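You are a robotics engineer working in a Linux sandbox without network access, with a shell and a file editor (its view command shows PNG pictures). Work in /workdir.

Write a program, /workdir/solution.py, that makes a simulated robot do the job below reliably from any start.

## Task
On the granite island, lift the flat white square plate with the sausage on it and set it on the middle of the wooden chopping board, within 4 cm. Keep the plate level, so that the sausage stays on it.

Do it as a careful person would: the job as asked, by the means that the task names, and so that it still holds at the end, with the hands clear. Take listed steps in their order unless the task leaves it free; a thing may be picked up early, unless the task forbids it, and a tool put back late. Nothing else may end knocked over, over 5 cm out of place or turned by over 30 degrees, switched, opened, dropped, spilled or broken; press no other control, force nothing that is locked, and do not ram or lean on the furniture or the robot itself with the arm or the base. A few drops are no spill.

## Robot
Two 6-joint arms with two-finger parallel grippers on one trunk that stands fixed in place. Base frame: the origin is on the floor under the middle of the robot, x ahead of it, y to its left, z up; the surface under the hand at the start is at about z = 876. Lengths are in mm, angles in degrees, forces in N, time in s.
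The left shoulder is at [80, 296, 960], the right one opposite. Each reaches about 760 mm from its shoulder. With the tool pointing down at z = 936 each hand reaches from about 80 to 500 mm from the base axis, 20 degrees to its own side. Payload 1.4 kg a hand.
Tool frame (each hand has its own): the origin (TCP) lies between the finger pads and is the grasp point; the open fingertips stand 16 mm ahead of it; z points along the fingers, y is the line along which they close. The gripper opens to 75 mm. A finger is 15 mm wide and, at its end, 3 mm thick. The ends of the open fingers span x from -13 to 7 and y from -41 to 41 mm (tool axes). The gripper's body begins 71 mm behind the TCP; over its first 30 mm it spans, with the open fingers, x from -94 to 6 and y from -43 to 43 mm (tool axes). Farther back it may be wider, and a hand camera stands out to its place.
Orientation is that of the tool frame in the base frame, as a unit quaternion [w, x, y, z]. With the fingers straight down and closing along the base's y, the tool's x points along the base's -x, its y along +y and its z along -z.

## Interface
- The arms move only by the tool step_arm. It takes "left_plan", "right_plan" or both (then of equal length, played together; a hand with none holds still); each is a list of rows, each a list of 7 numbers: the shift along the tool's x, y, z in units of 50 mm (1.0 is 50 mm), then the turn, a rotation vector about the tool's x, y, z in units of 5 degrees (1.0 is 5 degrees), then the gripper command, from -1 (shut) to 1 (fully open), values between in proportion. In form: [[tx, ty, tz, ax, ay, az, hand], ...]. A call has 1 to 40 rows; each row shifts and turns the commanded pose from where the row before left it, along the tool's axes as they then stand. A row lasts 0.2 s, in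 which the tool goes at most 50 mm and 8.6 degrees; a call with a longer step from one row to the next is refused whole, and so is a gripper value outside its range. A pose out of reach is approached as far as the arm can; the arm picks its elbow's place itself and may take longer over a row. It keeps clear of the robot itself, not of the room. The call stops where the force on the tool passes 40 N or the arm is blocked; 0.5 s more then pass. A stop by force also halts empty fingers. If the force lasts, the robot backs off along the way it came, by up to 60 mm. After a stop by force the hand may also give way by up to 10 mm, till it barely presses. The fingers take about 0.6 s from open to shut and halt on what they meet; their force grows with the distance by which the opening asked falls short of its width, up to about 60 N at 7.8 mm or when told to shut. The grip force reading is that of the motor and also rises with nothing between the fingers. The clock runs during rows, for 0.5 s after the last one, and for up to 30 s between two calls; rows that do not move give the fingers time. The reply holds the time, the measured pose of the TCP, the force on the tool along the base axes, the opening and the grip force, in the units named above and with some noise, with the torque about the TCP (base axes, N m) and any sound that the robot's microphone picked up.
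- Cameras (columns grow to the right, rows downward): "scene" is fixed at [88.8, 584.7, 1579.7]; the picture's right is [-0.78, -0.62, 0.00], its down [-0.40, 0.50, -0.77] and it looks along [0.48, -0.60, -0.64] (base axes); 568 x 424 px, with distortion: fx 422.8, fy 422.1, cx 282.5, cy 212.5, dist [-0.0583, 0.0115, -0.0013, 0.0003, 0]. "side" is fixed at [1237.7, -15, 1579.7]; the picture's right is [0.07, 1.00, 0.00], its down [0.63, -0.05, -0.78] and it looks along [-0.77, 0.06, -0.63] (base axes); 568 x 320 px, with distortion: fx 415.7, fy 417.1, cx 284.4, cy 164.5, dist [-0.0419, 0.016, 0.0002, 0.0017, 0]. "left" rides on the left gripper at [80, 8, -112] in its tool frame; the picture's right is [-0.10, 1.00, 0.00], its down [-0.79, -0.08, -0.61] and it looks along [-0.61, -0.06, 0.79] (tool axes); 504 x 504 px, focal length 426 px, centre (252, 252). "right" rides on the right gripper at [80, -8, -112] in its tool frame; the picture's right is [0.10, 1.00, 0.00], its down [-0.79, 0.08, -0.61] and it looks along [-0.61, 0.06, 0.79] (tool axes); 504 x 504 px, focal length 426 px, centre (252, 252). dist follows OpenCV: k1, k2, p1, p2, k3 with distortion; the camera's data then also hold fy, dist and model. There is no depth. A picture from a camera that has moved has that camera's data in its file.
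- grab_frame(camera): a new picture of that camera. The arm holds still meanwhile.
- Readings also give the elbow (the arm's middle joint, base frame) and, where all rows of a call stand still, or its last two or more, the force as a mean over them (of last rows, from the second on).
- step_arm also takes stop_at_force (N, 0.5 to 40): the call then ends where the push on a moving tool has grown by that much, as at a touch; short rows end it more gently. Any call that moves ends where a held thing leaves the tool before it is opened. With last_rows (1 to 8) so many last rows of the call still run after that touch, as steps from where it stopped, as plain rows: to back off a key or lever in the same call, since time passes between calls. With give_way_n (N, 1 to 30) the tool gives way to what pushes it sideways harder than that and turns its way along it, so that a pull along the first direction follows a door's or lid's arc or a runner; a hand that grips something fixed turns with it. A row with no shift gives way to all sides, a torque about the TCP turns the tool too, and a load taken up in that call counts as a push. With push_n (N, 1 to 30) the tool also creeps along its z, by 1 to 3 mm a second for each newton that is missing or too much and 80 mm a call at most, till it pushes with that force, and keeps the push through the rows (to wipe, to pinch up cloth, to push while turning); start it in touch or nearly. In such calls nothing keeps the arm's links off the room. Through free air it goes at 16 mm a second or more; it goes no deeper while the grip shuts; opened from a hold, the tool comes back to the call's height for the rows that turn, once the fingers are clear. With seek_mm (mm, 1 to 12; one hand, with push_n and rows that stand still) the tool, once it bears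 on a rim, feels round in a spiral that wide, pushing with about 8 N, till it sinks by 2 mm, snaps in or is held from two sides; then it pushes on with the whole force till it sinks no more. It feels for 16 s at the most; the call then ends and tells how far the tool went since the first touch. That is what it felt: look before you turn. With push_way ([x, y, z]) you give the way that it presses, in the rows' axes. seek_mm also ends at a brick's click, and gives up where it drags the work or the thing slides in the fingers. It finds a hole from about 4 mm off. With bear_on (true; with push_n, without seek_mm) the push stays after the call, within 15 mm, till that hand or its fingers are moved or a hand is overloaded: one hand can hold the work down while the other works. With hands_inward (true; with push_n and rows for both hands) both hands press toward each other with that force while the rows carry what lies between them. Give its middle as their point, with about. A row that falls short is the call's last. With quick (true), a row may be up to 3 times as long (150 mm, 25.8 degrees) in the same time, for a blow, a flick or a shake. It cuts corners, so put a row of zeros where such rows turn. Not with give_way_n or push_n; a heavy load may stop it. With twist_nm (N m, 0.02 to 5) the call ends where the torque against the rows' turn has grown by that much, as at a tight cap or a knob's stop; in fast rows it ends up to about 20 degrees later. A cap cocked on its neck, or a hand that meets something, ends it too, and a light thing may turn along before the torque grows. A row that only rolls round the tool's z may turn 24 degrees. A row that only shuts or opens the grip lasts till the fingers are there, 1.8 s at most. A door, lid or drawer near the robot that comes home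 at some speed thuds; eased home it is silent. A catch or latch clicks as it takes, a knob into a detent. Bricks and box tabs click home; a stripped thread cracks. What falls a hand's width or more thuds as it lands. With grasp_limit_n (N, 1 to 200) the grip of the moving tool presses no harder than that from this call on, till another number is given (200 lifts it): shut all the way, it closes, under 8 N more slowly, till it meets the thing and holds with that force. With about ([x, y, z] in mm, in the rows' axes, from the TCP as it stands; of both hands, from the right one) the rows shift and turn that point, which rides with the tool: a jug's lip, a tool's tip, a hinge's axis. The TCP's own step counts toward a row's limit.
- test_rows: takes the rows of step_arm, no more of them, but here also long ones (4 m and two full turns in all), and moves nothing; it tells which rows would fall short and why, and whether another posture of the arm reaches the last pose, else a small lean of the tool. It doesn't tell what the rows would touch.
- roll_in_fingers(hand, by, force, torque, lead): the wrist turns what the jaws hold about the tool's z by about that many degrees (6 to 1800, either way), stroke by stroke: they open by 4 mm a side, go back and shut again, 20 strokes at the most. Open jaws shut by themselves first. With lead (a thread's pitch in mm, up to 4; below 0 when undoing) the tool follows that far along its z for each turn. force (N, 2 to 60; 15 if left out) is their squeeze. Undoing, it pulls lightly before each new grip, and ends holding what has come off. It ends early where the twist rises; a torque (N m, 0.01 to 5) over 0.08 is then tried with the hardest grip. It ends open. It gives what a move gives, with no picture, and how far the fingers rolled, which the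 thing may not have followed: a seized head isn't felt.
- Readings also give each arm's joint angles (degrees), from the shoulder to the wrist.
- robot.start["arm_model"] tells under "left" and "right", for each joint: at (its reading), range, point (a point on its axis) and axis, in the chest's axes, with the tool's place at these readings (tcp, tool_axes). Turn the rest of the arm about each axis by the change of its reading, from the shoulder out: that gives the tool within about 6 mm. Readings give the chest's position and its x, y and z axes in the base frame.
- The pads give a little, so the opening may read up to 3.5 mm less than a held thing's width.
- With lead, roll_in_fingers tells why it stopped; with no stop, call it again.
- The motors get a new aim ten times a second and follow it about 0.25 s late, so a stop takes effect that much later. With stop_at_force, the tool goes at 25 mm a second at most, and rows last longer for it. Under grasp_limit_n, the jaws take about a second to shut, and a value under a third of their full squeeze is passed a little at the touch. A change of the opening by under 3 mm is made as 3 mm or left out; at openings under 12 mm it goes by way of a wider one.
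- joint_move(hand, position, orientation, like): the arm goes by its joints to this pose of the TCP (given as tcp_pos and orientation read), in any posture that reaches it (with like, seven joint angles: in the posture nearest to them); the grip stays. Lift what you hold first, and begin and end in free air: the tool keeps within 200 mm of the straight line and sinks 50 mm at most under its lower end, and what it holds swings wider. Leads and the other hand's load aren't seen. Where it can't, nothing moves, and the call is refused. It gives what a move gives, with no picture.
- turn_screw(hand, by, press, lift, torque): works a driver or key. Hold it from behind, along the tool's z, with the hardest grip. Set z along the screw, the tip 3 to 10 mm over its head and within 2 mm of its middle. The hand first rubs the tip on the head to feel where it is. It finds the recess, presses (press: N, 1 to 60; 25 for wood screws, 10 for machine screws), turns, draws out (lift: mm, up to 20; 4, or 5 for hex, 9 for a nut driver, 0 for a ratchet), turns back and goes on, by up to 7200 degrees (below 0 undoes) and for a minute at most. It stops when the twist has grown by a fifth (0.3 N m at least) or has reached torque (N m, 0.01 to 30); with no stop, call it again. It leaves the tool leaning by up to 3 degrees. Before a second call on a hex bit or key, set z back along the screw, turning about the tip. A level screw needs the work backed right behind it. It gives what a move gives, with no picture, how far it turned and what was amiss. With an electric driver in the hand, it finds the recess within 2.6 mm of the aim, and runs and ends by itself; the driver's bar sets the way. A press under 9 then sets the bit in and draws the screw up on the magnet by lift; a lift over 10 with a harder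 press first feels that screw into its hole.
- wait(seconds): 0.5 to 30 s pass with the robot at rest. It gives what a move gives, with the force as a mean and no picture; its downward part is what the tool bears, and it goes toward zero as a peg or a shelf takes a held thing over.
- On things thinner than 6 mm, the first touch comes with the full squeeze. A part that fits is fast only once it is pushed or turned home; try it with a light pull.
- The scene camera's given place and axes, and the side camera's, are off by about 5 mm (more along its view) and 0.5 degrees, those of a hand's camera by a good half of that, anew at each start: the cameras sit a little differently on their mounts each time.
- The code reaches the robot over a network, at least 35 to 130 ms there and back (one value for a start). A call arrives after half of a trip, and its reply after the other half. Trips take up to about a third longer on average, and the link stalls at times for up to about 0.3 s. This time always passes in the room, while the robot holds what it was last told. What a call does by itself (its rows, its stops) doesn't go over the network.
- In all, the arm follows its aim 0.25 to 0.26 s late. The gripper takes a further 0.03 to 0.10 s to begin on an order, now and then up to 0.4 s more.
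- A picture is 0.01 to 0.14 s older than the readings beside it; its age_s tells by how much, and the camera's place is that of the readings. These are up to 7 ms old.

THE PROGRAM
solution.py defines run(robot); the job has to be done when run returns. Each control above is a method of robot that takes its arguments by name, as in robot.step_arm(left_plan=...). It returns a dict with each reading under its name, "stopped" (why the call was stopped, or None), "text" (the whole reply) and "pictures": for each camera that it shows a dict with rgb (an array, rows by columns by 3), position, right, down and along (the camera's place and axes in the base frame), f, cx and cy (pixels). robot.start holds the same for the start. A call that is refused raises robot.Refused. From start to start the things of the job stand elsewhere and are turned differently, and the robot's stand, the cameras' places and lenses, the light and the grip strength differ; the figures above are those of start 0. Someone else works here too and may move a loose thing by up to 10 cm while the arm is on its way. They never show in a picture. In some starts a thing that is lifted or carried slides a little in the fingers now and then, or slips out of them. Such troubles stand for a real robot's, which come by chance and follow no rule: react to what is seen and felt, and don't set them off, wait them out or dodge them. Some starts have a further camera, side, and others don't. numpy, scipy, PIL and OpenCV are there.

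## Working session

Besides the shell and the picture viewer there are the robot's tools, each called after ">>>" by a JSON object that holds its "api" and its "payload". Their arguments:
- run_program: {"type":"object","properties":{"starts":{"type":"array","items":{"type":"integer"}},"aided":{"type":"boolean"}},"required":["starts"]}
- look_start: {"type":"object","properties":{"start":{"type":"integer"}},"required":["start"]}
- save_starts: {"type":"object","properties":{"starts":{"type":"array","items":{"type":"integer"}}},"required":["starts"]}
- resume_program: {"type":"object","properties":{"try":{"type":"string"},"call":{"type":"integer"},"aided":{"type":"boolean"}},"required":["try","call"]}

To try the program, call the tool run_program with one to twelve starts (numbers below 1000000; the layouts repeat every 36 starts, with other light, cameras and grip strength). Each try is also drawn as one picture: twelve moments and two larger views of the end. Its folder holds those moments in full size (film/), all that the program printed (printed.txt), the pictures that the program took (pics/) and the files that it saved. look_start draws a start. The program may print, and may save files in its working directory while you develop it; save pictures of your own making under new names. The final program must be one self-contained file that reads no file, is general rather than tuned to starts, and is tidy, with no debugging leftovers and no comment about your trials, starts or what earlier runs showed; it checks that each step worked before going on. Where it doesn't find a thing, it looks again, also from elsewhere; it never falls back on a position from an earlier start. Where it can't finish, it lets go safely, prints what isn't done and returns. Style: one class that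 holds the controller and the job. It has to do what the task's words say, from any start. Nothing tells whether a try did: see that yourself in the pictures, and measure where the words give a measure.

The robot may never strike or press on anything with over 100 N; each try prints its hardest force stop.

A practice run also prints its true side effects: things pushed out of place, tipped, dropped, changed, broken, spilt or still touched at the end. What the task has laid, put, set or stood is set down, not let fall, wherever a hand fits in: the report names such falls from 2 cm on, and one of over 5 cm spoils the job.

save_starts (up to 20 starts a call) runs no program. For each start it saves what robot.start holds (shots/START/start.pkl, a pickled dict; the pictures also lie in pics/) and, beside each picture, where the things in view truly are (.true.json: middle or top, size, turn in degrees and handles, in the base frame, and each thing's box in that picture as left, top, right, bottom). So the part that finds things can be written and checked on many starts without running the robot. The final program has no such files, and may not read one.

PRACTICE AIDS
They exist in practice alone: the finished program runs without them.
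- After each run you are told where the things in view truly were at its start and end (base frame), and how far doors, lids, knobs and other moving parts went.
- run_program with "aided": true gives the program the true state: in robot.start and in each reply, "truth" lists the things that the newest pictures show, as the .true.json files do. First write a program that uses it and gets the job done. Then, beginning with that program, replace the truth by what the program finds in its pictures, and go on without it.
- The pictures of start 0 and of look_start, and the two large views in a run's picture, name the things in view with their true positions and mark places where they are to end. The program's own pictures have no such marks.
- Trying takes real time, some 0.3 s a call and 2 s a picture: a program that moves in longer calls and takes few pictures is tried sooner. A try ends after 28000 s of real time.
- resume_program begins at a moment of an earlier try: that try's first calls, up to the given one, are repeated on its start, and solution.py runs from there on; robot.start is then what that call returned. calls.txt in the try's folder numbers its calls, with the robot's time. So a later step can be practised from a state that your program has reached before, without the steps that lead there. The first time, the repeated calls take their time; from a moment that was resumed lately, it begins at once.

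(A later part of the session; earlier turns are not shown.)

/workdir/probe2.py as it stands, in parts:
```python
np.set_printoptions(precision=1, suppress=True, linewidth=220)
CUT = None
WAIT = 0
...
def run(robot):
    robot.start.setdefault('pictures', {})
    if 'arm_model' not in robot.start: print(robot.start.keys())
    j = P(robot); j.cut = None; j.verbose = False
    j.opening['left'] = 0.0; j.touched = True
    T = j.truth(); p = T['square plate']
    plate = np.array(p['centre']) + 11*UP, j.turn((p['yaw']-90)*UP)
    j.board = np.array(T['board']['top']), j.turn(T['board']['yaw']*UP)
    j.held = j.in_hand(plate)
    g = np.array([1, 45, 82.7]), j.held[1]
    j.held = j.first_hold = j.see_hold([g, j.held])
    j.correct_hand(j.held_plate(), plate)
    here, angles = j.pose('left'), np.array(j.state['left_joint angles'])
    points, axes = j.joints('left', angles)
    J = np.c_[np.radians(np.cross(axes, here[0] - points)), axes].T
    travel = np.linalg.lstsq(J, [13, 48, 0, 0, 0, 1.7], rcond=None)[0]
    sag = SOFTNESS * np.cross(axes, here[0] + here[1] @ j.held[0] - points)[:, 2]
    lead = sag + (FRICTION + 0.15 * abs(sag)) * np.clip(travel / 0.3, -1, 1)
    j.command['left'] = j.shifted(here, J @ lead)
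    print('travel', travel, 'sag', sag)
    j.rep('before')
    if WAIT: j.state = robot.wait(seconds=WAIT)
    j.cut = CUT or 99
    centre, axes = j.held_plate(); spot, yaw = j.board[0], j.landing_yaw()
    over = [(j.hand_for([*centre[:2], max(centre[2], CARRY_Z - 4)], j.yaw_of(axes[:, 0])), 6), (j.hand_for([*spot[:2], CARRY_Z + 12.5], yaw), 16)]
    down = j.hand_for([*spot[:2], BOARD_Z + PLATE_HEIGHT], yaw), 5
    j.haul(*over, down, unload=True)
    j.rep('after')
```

>>> {"api": "resume_program", "payload": {"try": "049_start79212", "call": 38, "aided": true}}

```text
start 79212: the program ran to its end; ended at 34 s after 7 calls; force stops 0; side effects: plate is still touched; picture: runs/058_start79212/film.png
truly, at the start (base frame, mm): square plate middle [528.0, 13.0, 925.0], turned 90.0 degrees; board top [610.0, 332.0, 936.0], turned 96.0 degrees; onion middle [453.0, -174.0, 947.0], turned 109.0 degrees; onion middle [517.0, -230.0, 952.0], turned 89.0 degrees; square bowl middle [525.0, -381.0, 945.0], turned 84.0 degrees; spice dish middle [217.0, 560.0, 930.0], turned 90.0 degrees; bay leaf middle [242.0, 587.0, 935.0], turned 48.0 degrees; wooden board middle [610.0, 332.0, 925.0], turned 96.0 degrees; bay leaf middle [206.0, 595.0, 936.0], turned 108.0 degrees; tomato middle [607.0, -148.0, 948.0]; smoked sausage middle [526.0, 12.0, 934.0]; tomato middle [675.0, -260.0, 947.0]; utensil crock middle [340.0, 670.0, 994.0], turned 90.0 degrees; vegetable cupboard drawer middle [595.0, 33.0, 758.0], slid to 0.0 (shut 0.0, open 370.0)
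truly, at the end (base frame, mm): square plate middle [598.0, 235.0, 982.0], turned 93.0 degrees; board top [610.0, 332.0, 936.0], turned 96.0 degrees; smoked sausage middle [594.0, 242.0, 990.0]; wooden board middle [610.0, 332.0, 925.0], turned 96.0 degrees; square bowl middle [525.0, -381.0, 945.0], turned 84.0 degrees; onion middle [453.0, -174.0, 947.0], turned 109.0 degrees; vegetable cupboard drawer middle [595.0, 33.0, 758.0], slid to 0.0 (shut 0.0, open 370.0); onion middle [517.0, -230.0, 952.0], turned 89.0 degrees; tomato middle [607.0, -148.0, 948.0]; spice dish middle [217.0, 560.0, 930.0], turned 90.0 degrees; bay leaf middle [242.0, 587.0, 935.0], turned 48.0 degrees; tomato middle [675.0, -260.0, 947.0]
truly, parts that move: vegetable cupboard drawer slides from 0 (shut) to 370 (open) mm: 0 at the start, 0 to 0 on the way, 0 at the end
travel [-7.5 -2.6 -0.   3.8 -3.3 -4.9 -3.7] sag [-0.  -1.9 -0.  -1.7 -5.3  2.6 -0.9]
before t 31.3 plate [576.0, 157.0, 964.0] 93.0 0 [953.0, 976.0] saus [-3. -1.  9.] slide [0.1 0.5 0. ] [-0.1  0.   0.3] lag [-14.4   3.4 -46.8   4.    9.   -1.2] q [35.5, 10.2, 0.0, 128.1, -16.1, 124.3, -70.9] None
after t 33.9 plate [598.0, 235.0, 983.0] 93.0 3 [962.0, 1003.0] saus [-4.  7.  8.] slide [ 0.2 -2.9 -2. ] [-1.1  0.9 -1.7] lag [-13.4   3.3 -41.2   2.1   7.9  -0.5] q [23.4, 5.5, 0.0, 132.4, -21.0, 116.6, -76.5] None
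```

```bash
cd /workdir && cp main.py solution.py
```

```text
(no output)
```

```bash
cd /workdir && sed -e 's/^CUT = None/CUT = 10/' -e 's/max(centre\[2\], CARRY_Z - 4)/CARRY_Z + 20/' -e 's/CARRY_Z + 12.5/CARRY_Z + 32.5/' probe2.py | cat /tmp/base.py - > solution.py
```

```text
(no output)
```

>>> {"api": "resume_program", "payload": {"try": "049_start79212", "call": 38, "aided": true}}

```text
start 79212: the program ran to its end; ended at 35 s after 7 calls; force stops 0; side effects: plate is still touched; picture: runs/059_start79212/film.png
truly, at the start (base frame, mm): square plate middle [528.0, 13.0, 925.0], turned 90.0 degrees; board top [610.0, 332.0, 936.0], turned 96.0 degrees; onion middle [453.0, -174.0, 947.0], turned 109.0 degrees; onion middle [517.0, -230.0, 952.0], turned 89.0 degrees; square bowl middle [525.0, -381.0, 945.0], turned 84.0 degrees; spice dish middle [217.0, 560.0, 930.0], turned 90.0 degrees; bay leaf middle [242.0, 587.0, 935.0], turned 48.0 degrees; wooden board middle [610.0, 332.0, 925.0], turned 96.0 degrees; bay leaf middle [206.0, 595.0, 936.0], turned 108.0 degrees; tomato middle [607.0, -148.0, 948.0]; smoked sausage middle [526.0, 12.0, 934.0]; tomato middle [675.0, -260.0, 947.0]; utensil crock middle [340.0, 670.0, 994.0], turned 90.0 degrees; vegetable cupboard drawer middle [595.0, 33.0, 758.0], slid to 0.0 (shut 0.0, open 370.0)
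truly, at the end (base frame, mm): square plate middle [611.0, 253.0, 989.0], turned 95.0 degrees; board top [610.0, 332.0, 936.0], turned 96.0 degrees; smoked sausage middle [616.0, 258.0, 997.0]; wooden board middle [610.0, 332.0, 925.0], turned 96.0 degrees; square bowl middle [525.0, -381.0, 945.0], turned 84.0 degrees; onion middle [453.0, -174.0, 947.0], turned 109.0 degrees; onion middle [517.0, -230.0, 952.0], turned 89.0 degrees; vegetable cupboard drawer middle [595.0, 33.0, 758.0], slid to 0.0 (shut 0.0, open 370.0); tomato middle [607.0, -148.0, 948.0]; spice dish middle [217.0, 560.0, 930.0], turned 90.0 degrees; bay leaf middle [242.0, 587.0, 935.0], turned 48.0 degrees; tomato middle [675.0, -260.0, 947.0]
truly, parts that move: vegetable cupboard drawer slides from 0 (shut) to 370 (open) mm: 0 at the start, 0 to 0 on the way, 0 at the end
travel [-7.5 -2.6 -0.   3.8 -3.3 -4.9 -3.7] sag [-0.  -1.9 -0.  -1.7 -5.3  2.6 -0.9]
before t 31.3 plate [576.0, 157.0, 964.0] 93.0 0 [953.0, 976.0] saus [-3. -1.  9.] slide [0.  0.6 0. ] [-0.   0.   0.3] lag [-14.4   3.4 -46.8   4.    9.   -1.2] q [35.5, 10.2, 0.0, 128.1, -16.1, 124.3, -70.9] None
after t 34.7 plate [611.0, 253.0, 989.0] 95.0 2 [973.0, 1005.0] saus [5. 5. 9.] slide [ 1.4  1.5 -2. ] [-0.2  1.6  0.8] lag [-14.7   0.3 -50.6   2.2   9.7  -0.6] q [21.2, 3.0, 0.0, 130.3, -15.4, 114.8, -77.2] None
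```

```bash
cd /workdir && sed -e 's/^CUT = None/CUT = 17/' -e 's/CARRY_Z + 12.5\], yaw), 16)/CARRY_Z + 12.5], yaw), 8)/' probe2.py | cat /tmp/base.py - > solution.py
```

```text
(no output)
```

>>> {"api": "resume_program", "payload": {"try": "049_start79212", "call": 38, "aided": true}}

```text
start 79212: the program ran to its end; ended at 36 s after 7 calls; force stops 0; side effects: plate is still touched; picture: runs/060_start79212/film.png
truly, at the start (base frame, mm): square plate middle [528.0, 13.0, 925.0], turned 90.0 degrees; board top [610.0, 332.0, 936.0], turned 96.0 degrees; onion middle [453.0, -174.0, 947.0], turned 109.0 degrees; onion middle [517.0, -230.0, 952.0], turned 89.0 degrees; square bowl middle [525.0, -381.0, 945.0], turned 84.0 degrees; spice dish middle [217.0, 560.0, 930.0], turned 90.0 degrees; bay leaf middle [242.0, 587.0, 935.0], turned 48.0 degrees; wooden board middle [610.0, 332.0, 925.0], turned 96.0 degrees; bay leaf middle [206.0, 595.0, 936.0], turned 108.0 degrees; tomato middle [607.0, -148.0, 948.0]; smoked sausage middle [526.0, 12.0, 934.0]; tomato middle [675.0, -260.0, 947.0]; utensil crock middle [340.0, 670.0, 994.0], turned 90.0 degrees; vegetable cupboard drawer middle [595.0, 33.0, 758.0], slid to 0.0 (shut 0.0, open 370.0)
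truly, at the end (base frame, mm): square plate middle [608.0, 284.0, 975.0], turned 95.0 degrees; board top [610.0, 332.0, 936.0], turned 96.0 degrees; smoked sausage middle [617.0, 287.0, 984.0]; wooden board middle [610.0, 332.0, 925.0], turned 96.0 degrees; square bowl middle [525.0, -381.0, 945.0], turned 84.0 degrees; onion middle [453.0, -174.0, 947.0], turned 109.0 degrees; onion middle [517.0, -230.0, 952.0], turned 89.0 degrees; vegetable cupboard drawer middle [595.0, 33.0, 758.0], slid to 0.0 (shut 0.0, open 370.0); spice dish middle [217.0, 560.0, 930.0], turned 90.0 degrees; bay leaf middle [242.0, 587.0, 935.0], turned 48.0 degrees; utensil crock middle [340.0, 670.0, 994.0], turned 90.0 degrees; bay leaf middle [206.0, 595.0, 936.0], turned 108.0 degrees; tomato middle [607.0, -148.0, 948.0]; tomato middle [675.0, -260.0, 947.0]
truly, parts that move: vegetable cupboard drawer slides from 0 (shut) to 370 (open) mm: 0 at the start, 0 to 0 on the way, 0 at the end
travel [-7.5 -2.6 -0.   3.8 -3.3 -4.9 -3.7] sag [-0.  -1.9 -0.  -1.7 -5.3  2.6 -0.9]
before t 31.3 plate [576.0, 157.0, 964.0] 93.0 0 [953.0, 976.0] saus [-3. -1.  9.] slide [0.1 0.5 0. ] [-0.1  0.   0.3] lag [-14.4   3.4 -46.8   4.    9.   -1.2] q [35.5, 10.2, 0.0, 128.1, -16.1, 124.3, -70.9] None
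after t 36.1 plate [608.0, 284.0, 975.0] 95.0 2 [959.0, 991.0] saus [9. 3. 9.] slide [ 0.6 -2.3 -0.8] [-1.   0.7 -1.4] lag [-17.8   2.8 -53.2   1.7  10.6  -0.3] q [15.7, 4.7, 0.0, 133.3, -20.7, 111.1, -79.7] None
```

```bash
cd /workdir && cp main.py solution.py
```

```text
(no output)
```

```bash
cd /workdir && cmp main.py solution.py && cat > sausstat.py <<'E'
import glob, pickle, numpy as np, sys
np.set_printoptions(precision=0, suppress=True, linewidth=200)
n=0
for f in sorted(glob.glob('runs/0*/log.pkl')):
    try: L=pickle.load(open(f,'rb'))
    except Exception as e: continue
    log=L['log'] if isinstance(L,dict) else L
    ser=[]
    for e in log:
        T={t['name']:t for t in (e.get('truth') or [])} if isinstance(e,dict) else {}
        if 'square plate' in T and 'smoked sausage' in T and 'centre' in T['square plate']:
            p=T['square plate']; a=np.radians(p['yaw']-90); R=np.array([[np.cos(a),-np.sin(a)],[np.sin(a),np.cos(a)]])
            d=(np.subtract(T['smoked sausage']['centre'],p['centre'])[:2])@R
            ser.append((e['state']['time'],d,p['centre'],p.get('tilt'),e['state']['left_finger_gap']))
    if not ser or not any(s[2][2]>945 for s in ser): continue
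    n+=1
    ev=[(b[0],b[1]-a[1],b[2],b[3]) for a,b in zip(ser,ser[1:]) if np.linalg.norm(b[1]-a[1])>3.5]
    if ev: print(f[5:-8],[(t,d,c,ti) for t,d,c,ti in ev][:3])
print(n,'runs')
E
timeout 550 python sausstat.py | cut -c1-230
```

```text
007_start2 [(25.3, array([2., 3.]), [537.0, -39.0, 957.0], 1)]
016_start40 [(31.7, array([11., -5.]), [636.0, -138.0, 948.0], 0)]
020_start40 [(29.3, array([3., 3.]), [632.0, -142.0, 949.0], 0)]
023_start40 [(34.0, array([7., 7.]), [666.0, -91.0, 961.0], 2)]
026_start100 [(48.1, array([ 3., -6.]), [620.0, 165.0, 938.0], 11)]
026_start101 [(43.9, array([ 1., -5.]), [540.0, 112.0, 939.0], 12)]
026_start103 [(48.2, array([ 2., -3.]), [656.0, -56.0, 934.0], 8)]
026_start104 [(22.0, array([ 8., -2.]), [542.0, -37.0, 972.0], 1), (51.0, array([ 2., -8.]), [652.0, 138.0, 937.0], 9)]
026_start107 [(42.9, array([ 4., -8.]), [629.0, 93.0, 943.0], 15), (58.6, array([-1.,  4.]), [647.0, 80.0, 967.0], 2)]
026_start110 [(46.8, array([ 0., -4.]), [588.0, 168.0, 943.0], 15)]
027_start110 [(23.0, array([ 7., -1.]), [542.0, -38.0, 970.0], 1)]
028_start100 [(34.0, array([6., 1.]), [549.0, 66.0, 969.0], 1)]
028_start101 [(25.8, array([5., 1.]), [517.0, 11.0, 964.0], 2)]
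028_start103 [(35.9, array([ 8., -4.]), [628.0, -83.0, 946.0], 11), (52.4, array([-21.,  11.]), [682.0, 211.0, 965.0], 13), (62.5, array([ 4., -5.]), [686.0, 211.0, 949.0], 2)]
028_start104 [(28.6, array([ 5., -1.]), [506.0, -47.0, 956.0], 3)]
028_start110 [(23.1, array([4., 1.]), [541.0, -37.0, 968.0], 1), (31.4, array([13., -2.]), [533.0, -40.0, 939.0], 12), (36.2, array([-25.,  39.]), [555.0, 14.0, 982.0], 11)]
030_start100 [(37.8, array([8., 1.]), [527.0, -38.0, 925.0], 0)]
030_start101 [(32.1, array([11., -1.]), [537.0, 125.0, 950.0], 3), (38.0, array([  2., -10.]), [548.0, 122.0, 940.0], 13), (52.4, array([-1.,  3.]), [553.0, 113.0, 959.0], 1)]
034_start104 [(28.2, array([10., -4.]), [542.0, -37.0, 972.0], 1)]
040_start10056 [(23.8, array([6., 6.]), [557.0, 74.0, 961.0], 1)]
046_start101 [(41.4, array([  7., -11.]), [548.0, 138.0, 943.0], 14), (54.0, array([ 4., -3.]), [553.0, 135.0, 942.0], 13)]
046_start104 [(46.7, array([-1., -6.]), [672.0, 199.0, 947.0], 17)]
046_start42 [(39.3, array([27., -2.]), [639.0, 127.0, 941.0], 12), (52.0, array([ 4., -4.]), [645.0, 119.0, 943.0], 11)]
046_start60 [(49.5, array([ 6., -5.]), [583.0, 98.0, 938.0], 9), (74.5, array([-3.,  2.]), [640.0, 298.0, 949.0], 2)]
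92 runs
```

>>> {"api": "run_program", "payload": {"starts": [122424,126025,129626,133227,136828,140429,144030,147631,151232,154833,158434,162035], "aided": false}}

```text
start 122424: the program ran to its end; ended at 47 s after 56 calls; force stops 0; side effects: none; picture: runs/061_start122424/film.png
truly, at the start (base frame, mm): square plate middle [528.0, -37.0, 925.0], turned 90.0 degrees; board top [630.0, 314.0, 936.0], turned 22.0 degrees; onion middle [453.0, -224.0, 947.0], turned 109.0 degrees; onion middle [517.0, -280.0, 952.0], turned 89.0 degrees; spice dish middle [217.0, 510.0, 930.0], turned 90.0 degrees; bay leaf middle [242.0, 537.0, 935.0], turned 48.0 degrees; square bowl middle [525.0, -431.0, 945.0], turned 84.0 degrees; smoked sausage middle [526.0, -38.0, 934.0]; bay leaf middle [206.0, 545.0, 936.0], turned 108.0 degrees; tomato middle [607.0, -198.0, 948.0]; wooden board middle [630.0, 314.0, 925.0], turned 22.0 degrees; utensil crock middle [340.0, 620.0, 994.0], turned 90.0 degrees; tomato middle [675.0, -310.0, 947.0]; vegetable cupboard drawer middle [595.0, -17.0, 758.0], slid to 0.0 (shut 0.0, open 370.0)
truly, at the end (base frame, mm): square plate middle [630.0, 313.0, 947.0], turned 97.0 degrees; board top [630.0, 314.0, 936.0], turned 22.0 degrees; onion middle [453.0, -224.0, 947.0], turned 109.0 degrees; square bowl middle [525.0, -431.0, 945.0], turned 84.0 degrees; onion middle [517.0, -280.0, 952.0], turned 89.0 degrees; smoked sausage middle [628.0, 311.0, 956.0]; wooden board middle [630.0, 314.0, 925.0], turned 22.0 degrees; spice dish middle [217.0, 510.0, 930.0], turned 90.0 degrees; ladle middle [540.0, -655.0, 958.0], turned -178.0 degrees; bay leaf middle [242.0, 537.0, 935.0], turned 48.0 degrees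; bay leaf middle [206.0, 545.0, 936.0], turned 108.0 degrees; olive oil bottle middle [270.0, -800.0, 1058.0], turned 100.0 degrees; utensil crock middle [340.0, 620.0, 994.0], turned 90.0 degrees; tomato middle [607.0, -198.0, 948.0]; vegetable cupboard drawer middle [595.0, -17.0, 758.0], slid to 0.0 (shut 0.0, open 370.0); tomato middle [675.0, -310.0, 947.0]
truly, parts that move: vegetable cupboard drawer slides from 0 (shut) to 370 (open) mm: 0 at the start, 0 to 0 on the way, 0 at the end
Done: the plate stands 1 mm from the board's middle.

start 126025: the program ran to its end; ended at 45 s after 51 calls; force stops 0; side effects: none; picture: runs/061_start126025/film.png
truly, at the start (base frame, mm): square plate middle [528.0, -37.0, 925.0], turned 90.0 degrees; board top [619.0, 345.0, 936.0], turned -61.0 degrees; onion middle [453.0, -224.0, 947.0], turned 109.0 degrees; onion middle [517.0, -280.0, 952.0], turned 89.0 degrees; spice dish middle [217.0, 510.0, 930.0], turned 90.0 degrees; square bowl middle [525.0, -431.0, 945.0], turned 84.0 degrees; bay leaf middle [242.0, 537.0, 935.0], turned 48.0 degrees; smoked sausage middle [526.0, -38.0, 934.0]; tomato middle [607.0, -198.0, 948.0]; bay leaf middle [206.0, 545.0, 936.0], turned 108.0 degrees; wooden board middle [619.0, 345.0, 925.0], turned -61.0 degrees; tomato middle [675.0, -310.0, 947.0]; utensil crock middle [340.0, 620.0, 994.0], turned 90.0 degrees; vegetable cupboard drawer middle [595.0, -17.0, 758.0], slid to 0.0 (shut 0.0, open 370.0)
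truly, at the end (base frame, mm): square plate middle [620.0, 351.0, 947.0], turned 100.0 degrees; board top [619.0, 345.0, 936.0], turned -61.0 degrees; onion middle [453.0, -224.0, 947.0], turned 109.0 degrees; square bowl middle [525.0, -431.0, 945.0], turned 84.0 degrees; onion middle [517.0, -280.0, 952.0], turned 89.0 degrees; smoked sausage middle [618.0, 349.0, 956.0]; spice dish middle [217.0, 510.0, 930.0], turned 90.0 degrees; wooden board middle [619.0, 345.0, 925.0], turned -61.0 degrees; bay leaf middle [242.0, 537.0, 935.0], turned 48.0 degrees; bay leaf middle [206.0, 545.0, 936.0], turned 108.0 degrees; tomato middle [607.0, -198.0, 948.0]; utensil crock middle [340.0, 620.0, 994.0], turned 90.0 degrees; tomato middle [675.0, -310.0, 947.0]; vegetable cupboard drawer middle [595.0, -17.0, 758.0], slid to 0.0 (shut 0.0, open 370.0)
truly, parts that move: vegetable cupboard drawer slides from 0 (shut) to 370 (open) mm: 0 at the start, 0 to 0 on the way, 0 at the end
Done: the plate stands 4 mm from the board's middle.

start 129626: the program ran to its end; ended at 51 s after 55 calls; force stops 0; side effects: none; picture: runs/061_start129626/film.png
truly, at the start (base frame, mm): square plate middle [528.0, -37.0, 925.0], turned 90.0 degrees; board top [628.0, 326.0, 936.0], turned 67.0 degrees; onion middle [453.0, -224.0, 947.0], turned 109.0 degrees; onion middle [517.0, -280.0, 952.0], turned 89.0 degrees; spice dish middle [217.0, 510.0, 930.0], turned 90.0 degrees; square bowl middle [525.0, -431.0, 945.0], turned 84.0 degrees; bay leaf middle [242.0, 537.0, 935.0], turned 48.0 degrees; smoked sausage middle [526.0, -38.0, 934.0]; bay leaf middle [206.0, 545.0, 936.0], turned 108.0 degrees; tomato middle [607.0, -198.0, 948.0];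 wooden board middle [628.0, 326.0, 925.0], turned 67.0 degrees; tomato middle [675.0, -310.0, 947.0]; utensil crock middle [340.0, 620.0, 994.0], turned 90.0 degrees; vegetable cupboard drawer middle [595.0, -17.0, 758.0], slid to 0.0 (shut 0.0, open 370.0)
truly, at the end (base frame, mm): square plate middle [628.0, 329.0, 947.0], turned 99.0 degrees; board top [628.0, 326.0, 936.0], turned 67.0 degrees; onion middle [453.0, -224.0, 947.0], turned 109.0 degrees; square bowl middle [525.0, -431.0, 945.0], turned 84.0 degrees; onion middle [517.0, -280.0, 952.0], turned 89.0 degrees; smoked sausage middle [626.0, 328.0, 956.0]; wooden board middle [628.0, 326.0, 925.0], turned 67.0 degrees; spice dish middle [217.0, 510.0, 930.0], turned 90.0 degrees; bay leaf middle [242.0, 537.0, 935.0], turned 48.0 degrees; bay leaf middle [206.0, 545.0, 936.0], turned 108.0 degrees; tomato middle [607.0, -198.0, 948.0]; utensil crock middle [340.0, 620.0, 994.0], turned 90.0 degrees; vegetable cupboard drawer middle [595.0, -17.0, 758.0], slid to 0.0 (shut 0.0, open 370.0); tomato middle [675.0, -310.0, 947.0]
truly, parts that move: vegetable cupboard drawer slides from 0 (shut) to 370 (open) mm: 0 at the start, 0 to 0 on the way, 0 at the end
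Done: the plate stands 1 mm from the board's middle.

start 133227: the program ran to its end; ended at 47 s after 52 calls; force stops 0; side effects: none; picture: runs/061_start133227/film.png
truly, at the start (base frame, mm): square plate middle [528.0, -37.0, 925.0], turned 90.0 degrees; board top [634.0, 351.0, 936.0], turned -28.0 degrees; onion middle [453.0, -224.0, 947.0], turned 109.0 degrees; onion middle [517.0, -280.0, 952.0], turned 89.0 degrees; spice dish middle [217.0, 510.0, 930.0], turned 90.0 degrees; square bowl middle [525.0, -431.0, 945.0], turned 84.0 degrees; bay leaf middle [242.0, 537.0, 935.0], turned 48.0 degrees; smoked sausage middle [526.0, -38.0, 934.0]; tomato middle [607.0, -198.0, 948.0]; bay leaf middle [206.0, 545.0, 936.0], turned 108.0 degrees; wooden board middle [634.0, 351.0, 925.0], turned -28.0 degrees; tomato middle [675.0, -310.0, 947.0]; utensil crock middle [340.0, 620.0, 994.0], turned 90.0 degrees; vegetable cupboard drawer middle [595.0, -17.0, 758.0], slid to 0.0 (shut 0.0, open 370.0)
truly, at the end (base frame, mm): square plate middle [638.0, 356.0, 947.0], turned 102.0 degrees; board top [634.0, 351.0, 936.0], turned -28.0 degrees; onion middle [453.0, -224.0, 947.0], turned 109.0 degrees; square bowl middle [525.0, -431.0, 945.0], turned 84.0 degrees; onion middle [517.0, -280.0, 952.0], turned 89.0 degrees; ladle middle [540.0, -655.0, 958.0], turned -178.0 degrees; spice dish middle [217.0, 510.0, 930.0], turned 90.0 degrees; smoked sausage middle [636.0, 354.0, 956.0]; wooden board middle [634.0, 351.0, 925.0], turned -28.0 degrees; bay leaf middle [242.0, 537.0, 935.0], turned 48.0 degrees; bay leaf middle [206.0, 545.0, 936.0], turned 108.0 degrees; olive oil bottle middle [270.0, -800.0, 1058.0],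 turned 100.0 degrees; tomato middle [607.0, -198.0, 948.0]; utensil crock middle [340.0, 620.0, 994.0], turned 90.0 degrees; tomato middle [675.0, -310.0, 947.0]; vegetable cupboard drawer middle [595.0, -17.0, 758.0], slid to 0.0 (shut 0.0, open 370.0)
truly, parts that move: vegetable cupboard drawer slides from 0 (shut) to 370 (open) mm: 0 at the start, 0 to 0 on the way, 0 at the end
Done: the plate stands 5 mm from the board's middle.

start 136828: the program ran to its end; ended at 49 s after 56 calls; force stops 0; side effects: none; picture: runs/061_start136828/film.png
truly, at the start (base frame, mm): square plate middle [528.0, -37.0, 925.0], turned 90.0 degrees; board top [683.0, 341.0, 936.0], turned 5.0 degrees; onion middle [453.0, -224.0, 947.0], turned 109.0 degrees; onion middle [517.0, -280.0, 952.0], turned 89.0 degrees; spice dish middle [217.0, 510.0, 930.0], turned 90.0 degrees; square bowl middle [525.0, -431.0, 945.0], turned 84.0 degrees; bay leaf middle [242.0, 537.0, 935.0], turned 48.0 degrees; smoked sausage middle [526.0, -38.0, 934.0]; tomato middle [607.0, -198.0, 948.0]; bay leaf middle [206.0, 545.0, 936.0], turned 108.0 degrees; tomato middle [675.0, -310.0, 947.0]; utensil crock middle [340.0, 620.0, 994.0], turned 90.0 degrees; vegetable cupboard drawer middle [595.0, -17.0, 758.0], slid to 0.0 (shut 0.0, open 370.0); wooden board middle [683.0, 341.0, 925.0], turned 5.0 degrees; ladle middle [540.0, -655.0, 958.0], turned -178.0 degrees
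truly, at the end (base frame, mm): square plate middle [681.0, 343.0, 947.0], turned 99.0 degrees; board top [683.0, 341.0, 936.0], turned 5.0 degrees; onion middle [453.0, -224.0, 947.0], turned 109.0 degrees; square bowl middle [525.0, -431.0, 945.0], turned 84.0 degrees; onion middle [517.0, -280.0, 952.0], turned 89.0 degrees; ladle middle [540.0, -655.0, 958.0], turned -178.0 degrees; spice dish middle [217.0, 510.0, 930.0], turned 90.0 degrees; bay leaf middle [242.0, 537.0, 935.0], turned 48.0 degrees; bay leaf middle [206.0, 545.0, 936.0], turned 108.0 degrees; smoked sausage middle [678.0, 341.0, 956.0]; wooden board middle [683.0, 341.0, 925.0], turned 5.0 degrees; olive oil bottle middle [270.0, -800.0, 1058.0], turned 100.0 degrees; tomato middle [607.0, -198.0, 948.0]; utensil crock middle [340.0, 620.0, 994.0], turned 90.0 degrees; vegetable cupboard drawer middle [595.0, -17.0, 758.0], slid to 0.0 (shut 0.0, open 370.0); tomato middle [675.0, -310.0, 947.0]
truly, parts that move: vegetable cupboard drawer slides from 0 (shut) to 370 (open) mm: 0 at the start, 0 to 0 on the way, 0 at the end
Done: the plate stands 5 mm from the board's middle.

start 140429: the program ran to its end; ended at 43 s after 51 calls; force stops 0; side effects: none; picture: runs/061_start140429/film.png
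truly, at the start (base frame, mm): square plate middle [528.0, 13.0, 925.0], turned 90.0 degrees; board top [550.0, 360.0, 936.0], turned -130.0 degrees; spice dish middle [217.0, 560.0, 930.0], turned 90.0 degrees; bay leaf middle [242.0, 587.0, 935.0], turned 48.0 degrees; bay leaf middle [206.0, 595.0, 936.0], turned 108.0 degrees; onion middle [453.0, -174.0, 947.0], turned 109.0 degrees; onion middle [517.0, -230.0, 952.0], turned 89.0 degrees; utensil crock middle [340.0, 670.0, 994.0], turned 90.0 degrees; square bowl middle [525.0, -381.0, 945.0], turned 84.0 degrees; tomato middle [607.0, -148.0, 948.0]; wooden board middle [550.0, 360.0, 925.0], turned -130.0 degrees; smoked sausage middle [526.0, 12.0, 934.0]; tomato middle [675.0, -260.0, 947.0]; ladle middle [540.0, -605.0, 958.0], turned -178.0 degrees; vegetable cupboard drawer middle [595.0, 33.0, 758.0], slid to 0.0 (shut 0.0, open 370.0)
truly, at the end (base frame, mm): square plate middle [550.0, 361.0, 947.0], turned 102.0 degrees; board top [550.0, 360.0, 936.0], turned -130.0 degrees; smoked sausage middle [548.0, 360.0, 956.0]; square bowl middle [525.0, -381.0, 945.0], turned 84.0 degrees; wooden board middle [550.0, 360.0, 925.0], turned -130.0 degrees; ladle middle [540.0, -605.0, 958.0], turned -178.0 degrees; onion middle [453.0, -174.0, 947.0], turned 109.0 degrees; onion middle [517.0, -230.0, 952.0], turned 89.0 degrees; olive oil bottle middle [270.0, -750.0, 1058.0], turned 100.0 degrees; spice dish middle [217.0, 560.0, 930.0], turned 90.0 degrees; bay leaf middle [242.0, 587.0, 935.0], turned 48.0 degrees; vegetable cupboard drawer middle [595.0, 33.0, 758.0], slid to 0.0 (shut 0.0, open 370.0); bay leaf middle [206.0, 595.0, 936.0], turned 108.0 degrees; tomato middle [607.0, -148.0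, 948.0]
truly, parts that move: vegetable cupboard drawer slides from 0 (shut) to 370 (open) mm: 0 at the start, 0 to 0 on the way, 0 at the end
Done: the plate stands 1 mm from the board's middle.

start 144030: the program ran to its end; ended at 48 s after 56 calls; force stops 0; side effects: none; picture: runs/061_start144030/film.png
truly, at the start (base frame, mm): square plate middle [528.0, -37.0, 925.0], turned 90.0 degrees; board top [707.0, 371.0, 936.0], turned 11.0 degrees; onion middle [453.0, -224.0, 947.0], turned 109.0 degrees; onion middle [517.0, -280.0, 952.0], turned 89.0 degrees; spice dish middle [217.0, 510.0, 930.0], turned 90.0 degrees; square bowl middle [525.0, -431.0, 945.0], turned 84.0 degrees; bay leaf middle [242.0, 537.0, 935.0], turned 48.0 degrees; smoked sausage middle [526.0, -38.0, 934.0]; bay leaf middle [206.0, 545.0, 936.0], turned 108.0 degrees; tomato middle [607.0, -198.0, 948.0]; tomato middle [675.0, -310.0, 947.0]; utensil crock middle [340.0, 620.0, 994.0], turned 90.0 degrees; vegetable cupboard drawer middle [595.0, -17.0, 758.0], slid to 0.0 (shut 0.0, open 370.0); wooden board middle [707.0, 371.0, 925.0], turned 11.0 degrees; ladle middle [540.0, -655.0, 958.0], turned -178.0 degrees
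truly, at the end (base frame, mm): square plate middle [713.0, 367.0, 947.0], turned 99.0 degrees; board top [707.0, 371.0, 936.0], turned 11.0 degrees; onion middle [453.0, -224.0, 947.0], turned 109.0 degrees; square bowl middle [525.0, -431.0, 945.0], turned 84.0 degrees; onion middle [517.0, -280.0, 952.0], turned 89.0 degrees; spice dish middle [217.0, 510.0, 930.0], turned 90.0 degrees; ladle middle [540.0, -655.0, 958.0], turned -178.0 degrees; bay leaf middle [242.0, 537.0, 935.0], turned 48.0 degrees; bay leaf middle [206.0, 545.0, 936.0], turned 108.0 degrees; olive oil bottle middle [270.0, -800.0, 1058.0], turned 100.0 degrees; tomato middle [607.0, -198.0, 948.0]; smoked sausage middle [711.0, 365.0, 956.0]; utensil crock middle [340.0, 620.0, 994.0], turned 90.0 degrees; wooden board middle [707.0, 371.0, 925.0], turned 11.0 degrees; tomato middle [675.0, -310.0, 947.0]; vegetable cupboard drawer middle [595.0, -17.0, 758.0], slid to 0.0 (shut 0.0, open 370.0)
truly, parts that move: vegetable cupboard drawer slides from 0 (shut) to 370 (open) mm: 0 at the start, 0 to 0 on the way, 0 at the end
Done: the plate stands 8 mm from the board's middle.

start 147631: the program ran to its end; ended at 48 s after 55 calls; force stops 0; side effects: none; picture: runs/061_start147631/film.png
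truly, at the start (base frame, mm): square plate middle [628.0, -137.0, 925.0], turned 90.0 degrees; board top [684.0, 207.0, 936.0], turned -107.0 degrees; onion middle [553.0, -324.0, 947.0], turned 109.0 degrees; spice dish middle [317.0, 410.0, 930.0], turned 90.0 degrees; bay leaf middle [342.0, 437.0, 935.0], turned 48.0 degrees; bay leaf middle [306.0, 445.0, 936.0], turned 108.0 degrees; onion middle [617.0, -380.0, 952.0], turned 89.0 degrees; smoked sausage middle [626.0, -138.0, 934.0]; tomato middle [707.0, -298.0, 948.0]; utensil crock middle [440.0, 520.0, 994.0], turned 90.0 degrees; square bowl middle [625.0, -531.0, 945.0], turned 84.0 degrees; vegetable cupboard drawer middle [695.0, -117.0, 758.0], slid to 0.0 (shut 0.0, open 370.0); wooden board middle [684.0, 207.0, 925.0], turned -107.0 degrees; tomato middle [775.0, -410.0, 947.0]
truly, at the end (base frame, mm): square plate middle [689.0, 213.0, 947.0], turned 96.0 degrees; board top [684.0, 207.0, 936.0], turned -107.0 degrees; spice dish middle [317.0, 410.0, 930.0], turned 90.0 degrees; bay leaf middle [342.0, 437.0, 935.0], turned 48.0 degrees; bay leaf middle [306.0, 445.0, 936.0], turned 108.0 degrees; onion middle [553.0, -324.0, 947.0], turned 109.0 degrees; utensil crock middle [440.0, 520.0, 994.0], turned 90.0 degrees; smoked sausage middle [687.0, 212.0, 956.0]; wooden board middle [684.0, 207.0, 925.0], turned -107.0 degrees; onion middle [617.0, -380.0, 952.0], turned 89.0 degrees; square bowl middle [625.0, -531.0, 945.0], turned 84.0 degrees
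truly, parts that move: vegetable cupboard drawer slides from 0 (shut) to 370 (open) mm: 0 at the start, 0 to 0 on the way, 0 at the end
Done: the plate stands 8 mm from the board's middle.

start 151232: the program ran to its end; ended at 54 s after 57 calls; force stops 0; side effects: none; picture: runs/061_start151232/film.png
truly, at the start (base frame, mm): square plate middle [528.0, -37.0, 925.0], turned 90.0 degrees; board top [765.0, 385.0, 936.0], turned 92.0 degrees; onion middle [453.0, -224.0, 947.0], turned 109.0 degrees; onion middle [517.0, -280.0, 952.0], turned 89.0 degrees; spice dish middle [217.0, 510.0, 930.0], turned 90.0 degrees; square bowl middle [525.0, -431.0, 945.0], turned 84.0 degrees; bay leaf middle [242.0, 537.0, 935.0], turned 48.0 degrees; smoked sausage middle [526.0, -38.0, 934.0]; tomato middle [607.0, -198.0, 948.0]; tomato middle [675.0, -310.0, 947.0]; utensil crock middle [340.0, 620.0, 994.0], turned 90.0 degrees; vegetable cupboard drawer middle [595.0, -17.0, 758.0], slid to 0.0 (shut 0.0, open 370.0); ladle middle [540.0, -655.0, 958.0], turned -178.0 degrees
truly, at the end (base frame, mm): square plate middle [768.0, 391.0, 947.0], turned 103.0 degrees; board top [765.0, 385.0, 936.0], turned 92.0 degrees; onion middle [453.0, -224.0, 947.0], turned 109.0 degrees; square bowl middle [525.0, -431.0, 945.0], turned 84.0 degrees; onion middle [517.0, -280.0, 952.0], turned 89.0 degrees; ladle middle [540.0, -655.0, 958.0], turned -178.0 degrees; spice dish middle [217.0, 510.0, 930.0], turned 90.0 degrees; bay leaf middle [242.0, 537.0, 935.0], turned 48.0 degrees; bay leaf middle [206.0, 545.0, 936.0], turned 108.0 degrees; tomato middle [607.0, -198.0, 948.0]; utensil crock middle [340.0, 620.0, 994.0], turned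 90.0 degrees; tomato middle [675.0, -310.0, 947.0]; vegetable cupboard drawer middle [595.0, -17.0, 758.0], slid to 0.0 (shut 0.0, open 370.0)
truly, parts that move: vegetable cupboard drawer slides from 0 (shut) to 370 (open) mm: 0 at the start, 0 to 0 on the way, 0 at the end
Done: the plate stands 5 mm from the board's middle.

start 154833: the program ran to its end; ended at 50 s after 59 calls; force stops 0; side effects: none; picture: runs/061_start154833/film.png
truly, at the start (base frame, mm): square plate middle [528.0, -37.0, 925.0], turned 90.0 degrees; board top [695.0, 325.0, 936.0], turned -67.0 degrees; onion middle [453.0, -224.0, 947.0], turned 109.0 degrees; onion middle [517.0, -280.0, 952.0], turned 89.0 degrees; spice dish middle [217.0, 510.0, 930.0], turned 90.0 degrees; square bowl middle [525.0, -431.0, 945.0], turned 84.0 degrees; bay leaf middle [242.0, 537.0, 935.0], turned 48.0 degrees; smoked sausage middle [526.0, -38.0, 934.0]; bay leaf middle [206.0, 545.0, 936.0], turned 108.0 degrees; tomato middle [607.0, -198.0, 948.0]; utensil crock middle [340.0, 620.0, 994.0], turned 90.0 degrees; tomato middle [675.0, -310.0, 947.0]; vegetable cupboard drawer middle [595.0, -17.0, 758.0], slid to 0.0 (shut 0.0, open 370.0); wooden board middle [695.0, 325.0, 925.0], turned -67.0 degrees
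truly, at the end (base frame, mm): square plate middle [694.0, 322.0, 947.0], turned 98.0 degrees; board top [695.0, 325.0, 936.0], turned -67.0 degrees; onion middle [453.0, -224.0, 947.0], turned 109.0 degrees; square bowl middle [525.0, -431.0, 945.0], turned 84.0 degrees; onion middle [517.0, -280.0, 952.0], turned 89.0 degrees; spice dish middle [217.0, 510.0, 930.0], turned 90.0 degrees; bay leaf middle [242.0, 537.0, 935.0], turned 48.0 degrees; bay leaf middle [206.0, 545.0, 936.0], turned 108.0 degrees; smoked sausage middle [692.0, 321.0, 956.0]; wooden board middle [695.0, 325.0, 925.0], turned -67.0 degrees; tomato middle [607.0, -198.0, 948.0]; utensil crock middle [340.0, 620.0, 994.0], turned 90.0 degrees; vegetable cupboard drawer middle [595.0, -17.0, 758.0], slid to 0.0 (shut 0.0, open 370.0); tomato middle [675.0, -310.0, 947.0]
truly, parts that move: vegetable cupboard drawer slides from 0 (shut) to 370 (open) mm: 0 at the start, 0 to 0 on the way, 0 at the end
Done: the plate stands 3 mm from the board's middle.

start 158434: the program ran to its end; ended at 46 s after 48 calls; force stops 0; side effects: none; picture: runs/061_start158434/film.png
truly, at the start (base frame, mm): square plate middle [528.0, -37.0, 925.0], turned 90.0 degrees; board top [686.0, 287.0, 936.0], turned 163.0 degrees; onion middle [453.0, -224.0, 947.0], turned 109.0 degrees; onion middle [517.0, -280.0, 952.0], turned 89.0 degrees; spice dish middle [217.0, 510.0, 930.0], turned 90.0 degrees; square bowl middle [525.0, -431.0, 945.0], turned 84.0 degrees; bay leaf middle [242.0, 537.0, 935.0], turned 48.0 degrees; smoked sausage middle [526.0, -38.0, 934.0]; tomato middle [607.0, -198.0, 948.0]; bay leaf middle [206.0, 545.0, 936.0], turned 108.0 degrees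; tomato middle [675.0, -310.0, 947.0]; utensil crock middle [340.0, 620.0, 994.0], turned 90.0 degrees; wooden board middle [686.0, 287.0, 925.0], turned 163.0 degrees; vegetable cupboard drawer middle [595.0, -17.0, 758.0], slid to 0.0 (shut 0.0, open 370.0); ladle middle [540.0, -655.0, 958.0], turned -178.0 degrees
truly, at the end (base frame, mm): square plate middle [690.0, 289.0, 947.0], turned 98.0 degrees; board top [686.0, 287.0, 936.0], turned 163.0 degrees; onion middle [453.0, -224.0, 947.0], turned 109.0 degrees; square bowl middle [525.0, -431.0, 945.0], turned 84.0 degrees; onion middle [517.0, -280.0, 952.0], turned 89.0 degrees; ladle middle [540.0, -655.0, 958.0], turned -178.0 degrees; spice dish middle [217.0, 510.0, 930.0], turned 90.0 degrees; bay leaf middle [242.0, 537.0, 935.0], turned 48.0 degrees; bay leaf middle [206.0, 545.0, 936.0], turned 108.0 degrees; wooden board middle [686.0, 287.0, 925.0], turned 163.0 degrees; smoked sausage middle [696.0, 288.0, 956.0]; olive oil bottle middle [270.0, -800.0, 1058.0], turned 100.0 degrees; tomato middle [607.0, -198.0, 948.0]; utensil crock middle [340.0, 620.0, 994.0], turned 90.0 degrees; tomato middle [675.0, -310.0, 947.0]; vegetable cupboard drawer middle [595.0, -17.0, 758.0], slid to 0.0 (shut 0.0, open 370.0)
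truly, parts that move: vegetable cupboard drawer slides from 0 (shut) to 370 (open) mm: 0 at the start, 0 to 0 on the way, 0 at the end
Done: the plate stands 4 mm from the board's middle.

start 162035: the program ran to its end; ended at 47 s after 47 calls; force stops 0; side effects: none; picture: runs/061_start162035/film.png
truly, at the start (base frame, mm): square plate middle [528.0, -87.0, 925.0], turned 90.0 degrees; board top [700.0, 262.0, 936.0], turned 17.0 degrees; bay leaf middle [242.0, 487.0, 935.0], turned 48.0 degrees; spice dish middle [217.0, 460.0, 930.0], turned 90.0 degrees; bay leaf middle [206.0, 495.0, 936.0], turned 108.0 degrees; utensil crock middle [340.0, 570.0, 994.0], turned 90.0 degrees; onion middle [453.0, -274.0, 947.0], turned 109.0 degrees; onion middle [517.0, -330.0, 952.0], turned 89.0 degrees; square bowl middle [525.0, -481.0, 945.0], turned 84.0 degrees; smoked sausage middle [526.0, -88.0, 934.0]; tomato middle [607.0, -248.0, 948.0]; tomato middle [675.0, -360.0, 947.0]; vegetable cupboard drawer middle [595.0, -67.0, 758.0], slid to 0.0 (shut 0.0, open 370.0); wooden spoon middle [440.0, 810.0, 922.0], turned 94.0 degrees; ladle middle [540.0, -705.0, 958.0], turned -178.0 degrees
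truly, at the end (base frame, mm): square plate middle [699.0, 261.0, 947.0], turned 93.0 degrees; board top [700.0, 262.0, 936.0], turned 17.0 degrees; onion middle [453.0, -274.0, 947.0], turned 109.0 degrees; onion middle [517.0, -330.0, 952.0], turned 89.0 degrees; square bowl middle [525.0, -481.0, 945.0], turned 84.0 degrees; spice dish middle [217.0, 460.0, 930.0], turned 90.0 degrees; bay leaf middle [242.0, 487.0, 935.0], turned 48.0 degrees; bay leaf middle [206.0, 495.0, 936.0], turned 108.0 degrees; utensil crock middle [340.0, 570.0, 994.0], turned 90.0 degrees; smoked sausage middle [697.0, 259.0, 956.0]; ladle middle [540.0, -705.0, 958.0], turned -178.0 degrees; wooden board middle [700.0, 262.0, 925.0], turned 17.0 degrees; tomato middle [607.0, -248.0, 948.0]; tomato middle [675.0, -360.0, 947.0]
truly, parts that move: vegetable cupboard drawer slides from 0 (shut) to 370 (open) mm: 0 at the start, 0 to 0 on the way, 0 at the end
Done: the plate stands 3 mm from the board's middle.
```

```bash
cd /workdir && cmp main.py solution.py && cmp solution.py runs/061_start162035/solution.py && python - <<'E'
from PIL import Image
ims=[Image.open(f'runs/{d}/film.png').crop((0,600,640,1000)) for d in ('049_start97217','061_start151232')]
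W=Image.new('RGB',(1280,400))
for i,m in enumerate(ims): W.paste(m,(640*i,0))
W.save('/tmp/ends.png')
E
grep -nE "open\(|pickle|truth|sleep" solution.py
```

```text
(no output)
```

View /tmp/ends.png

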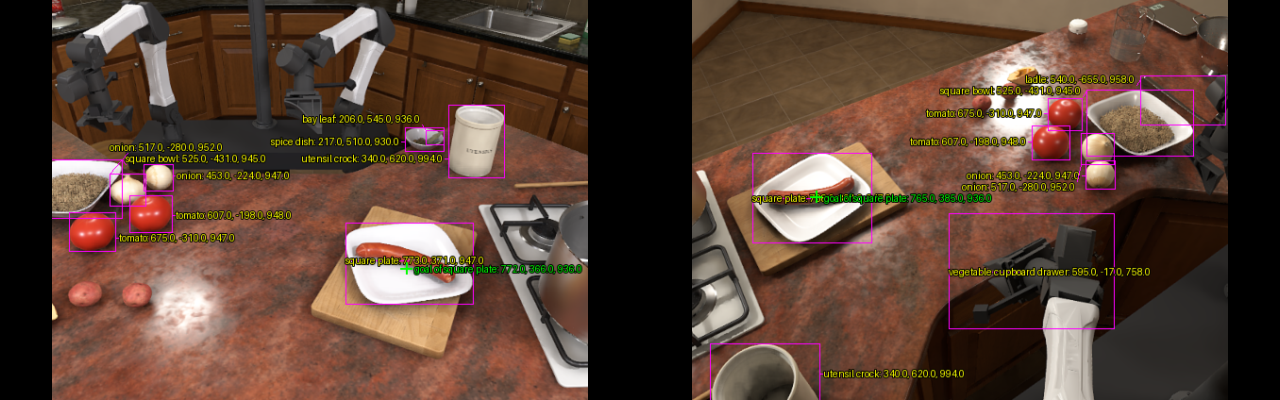

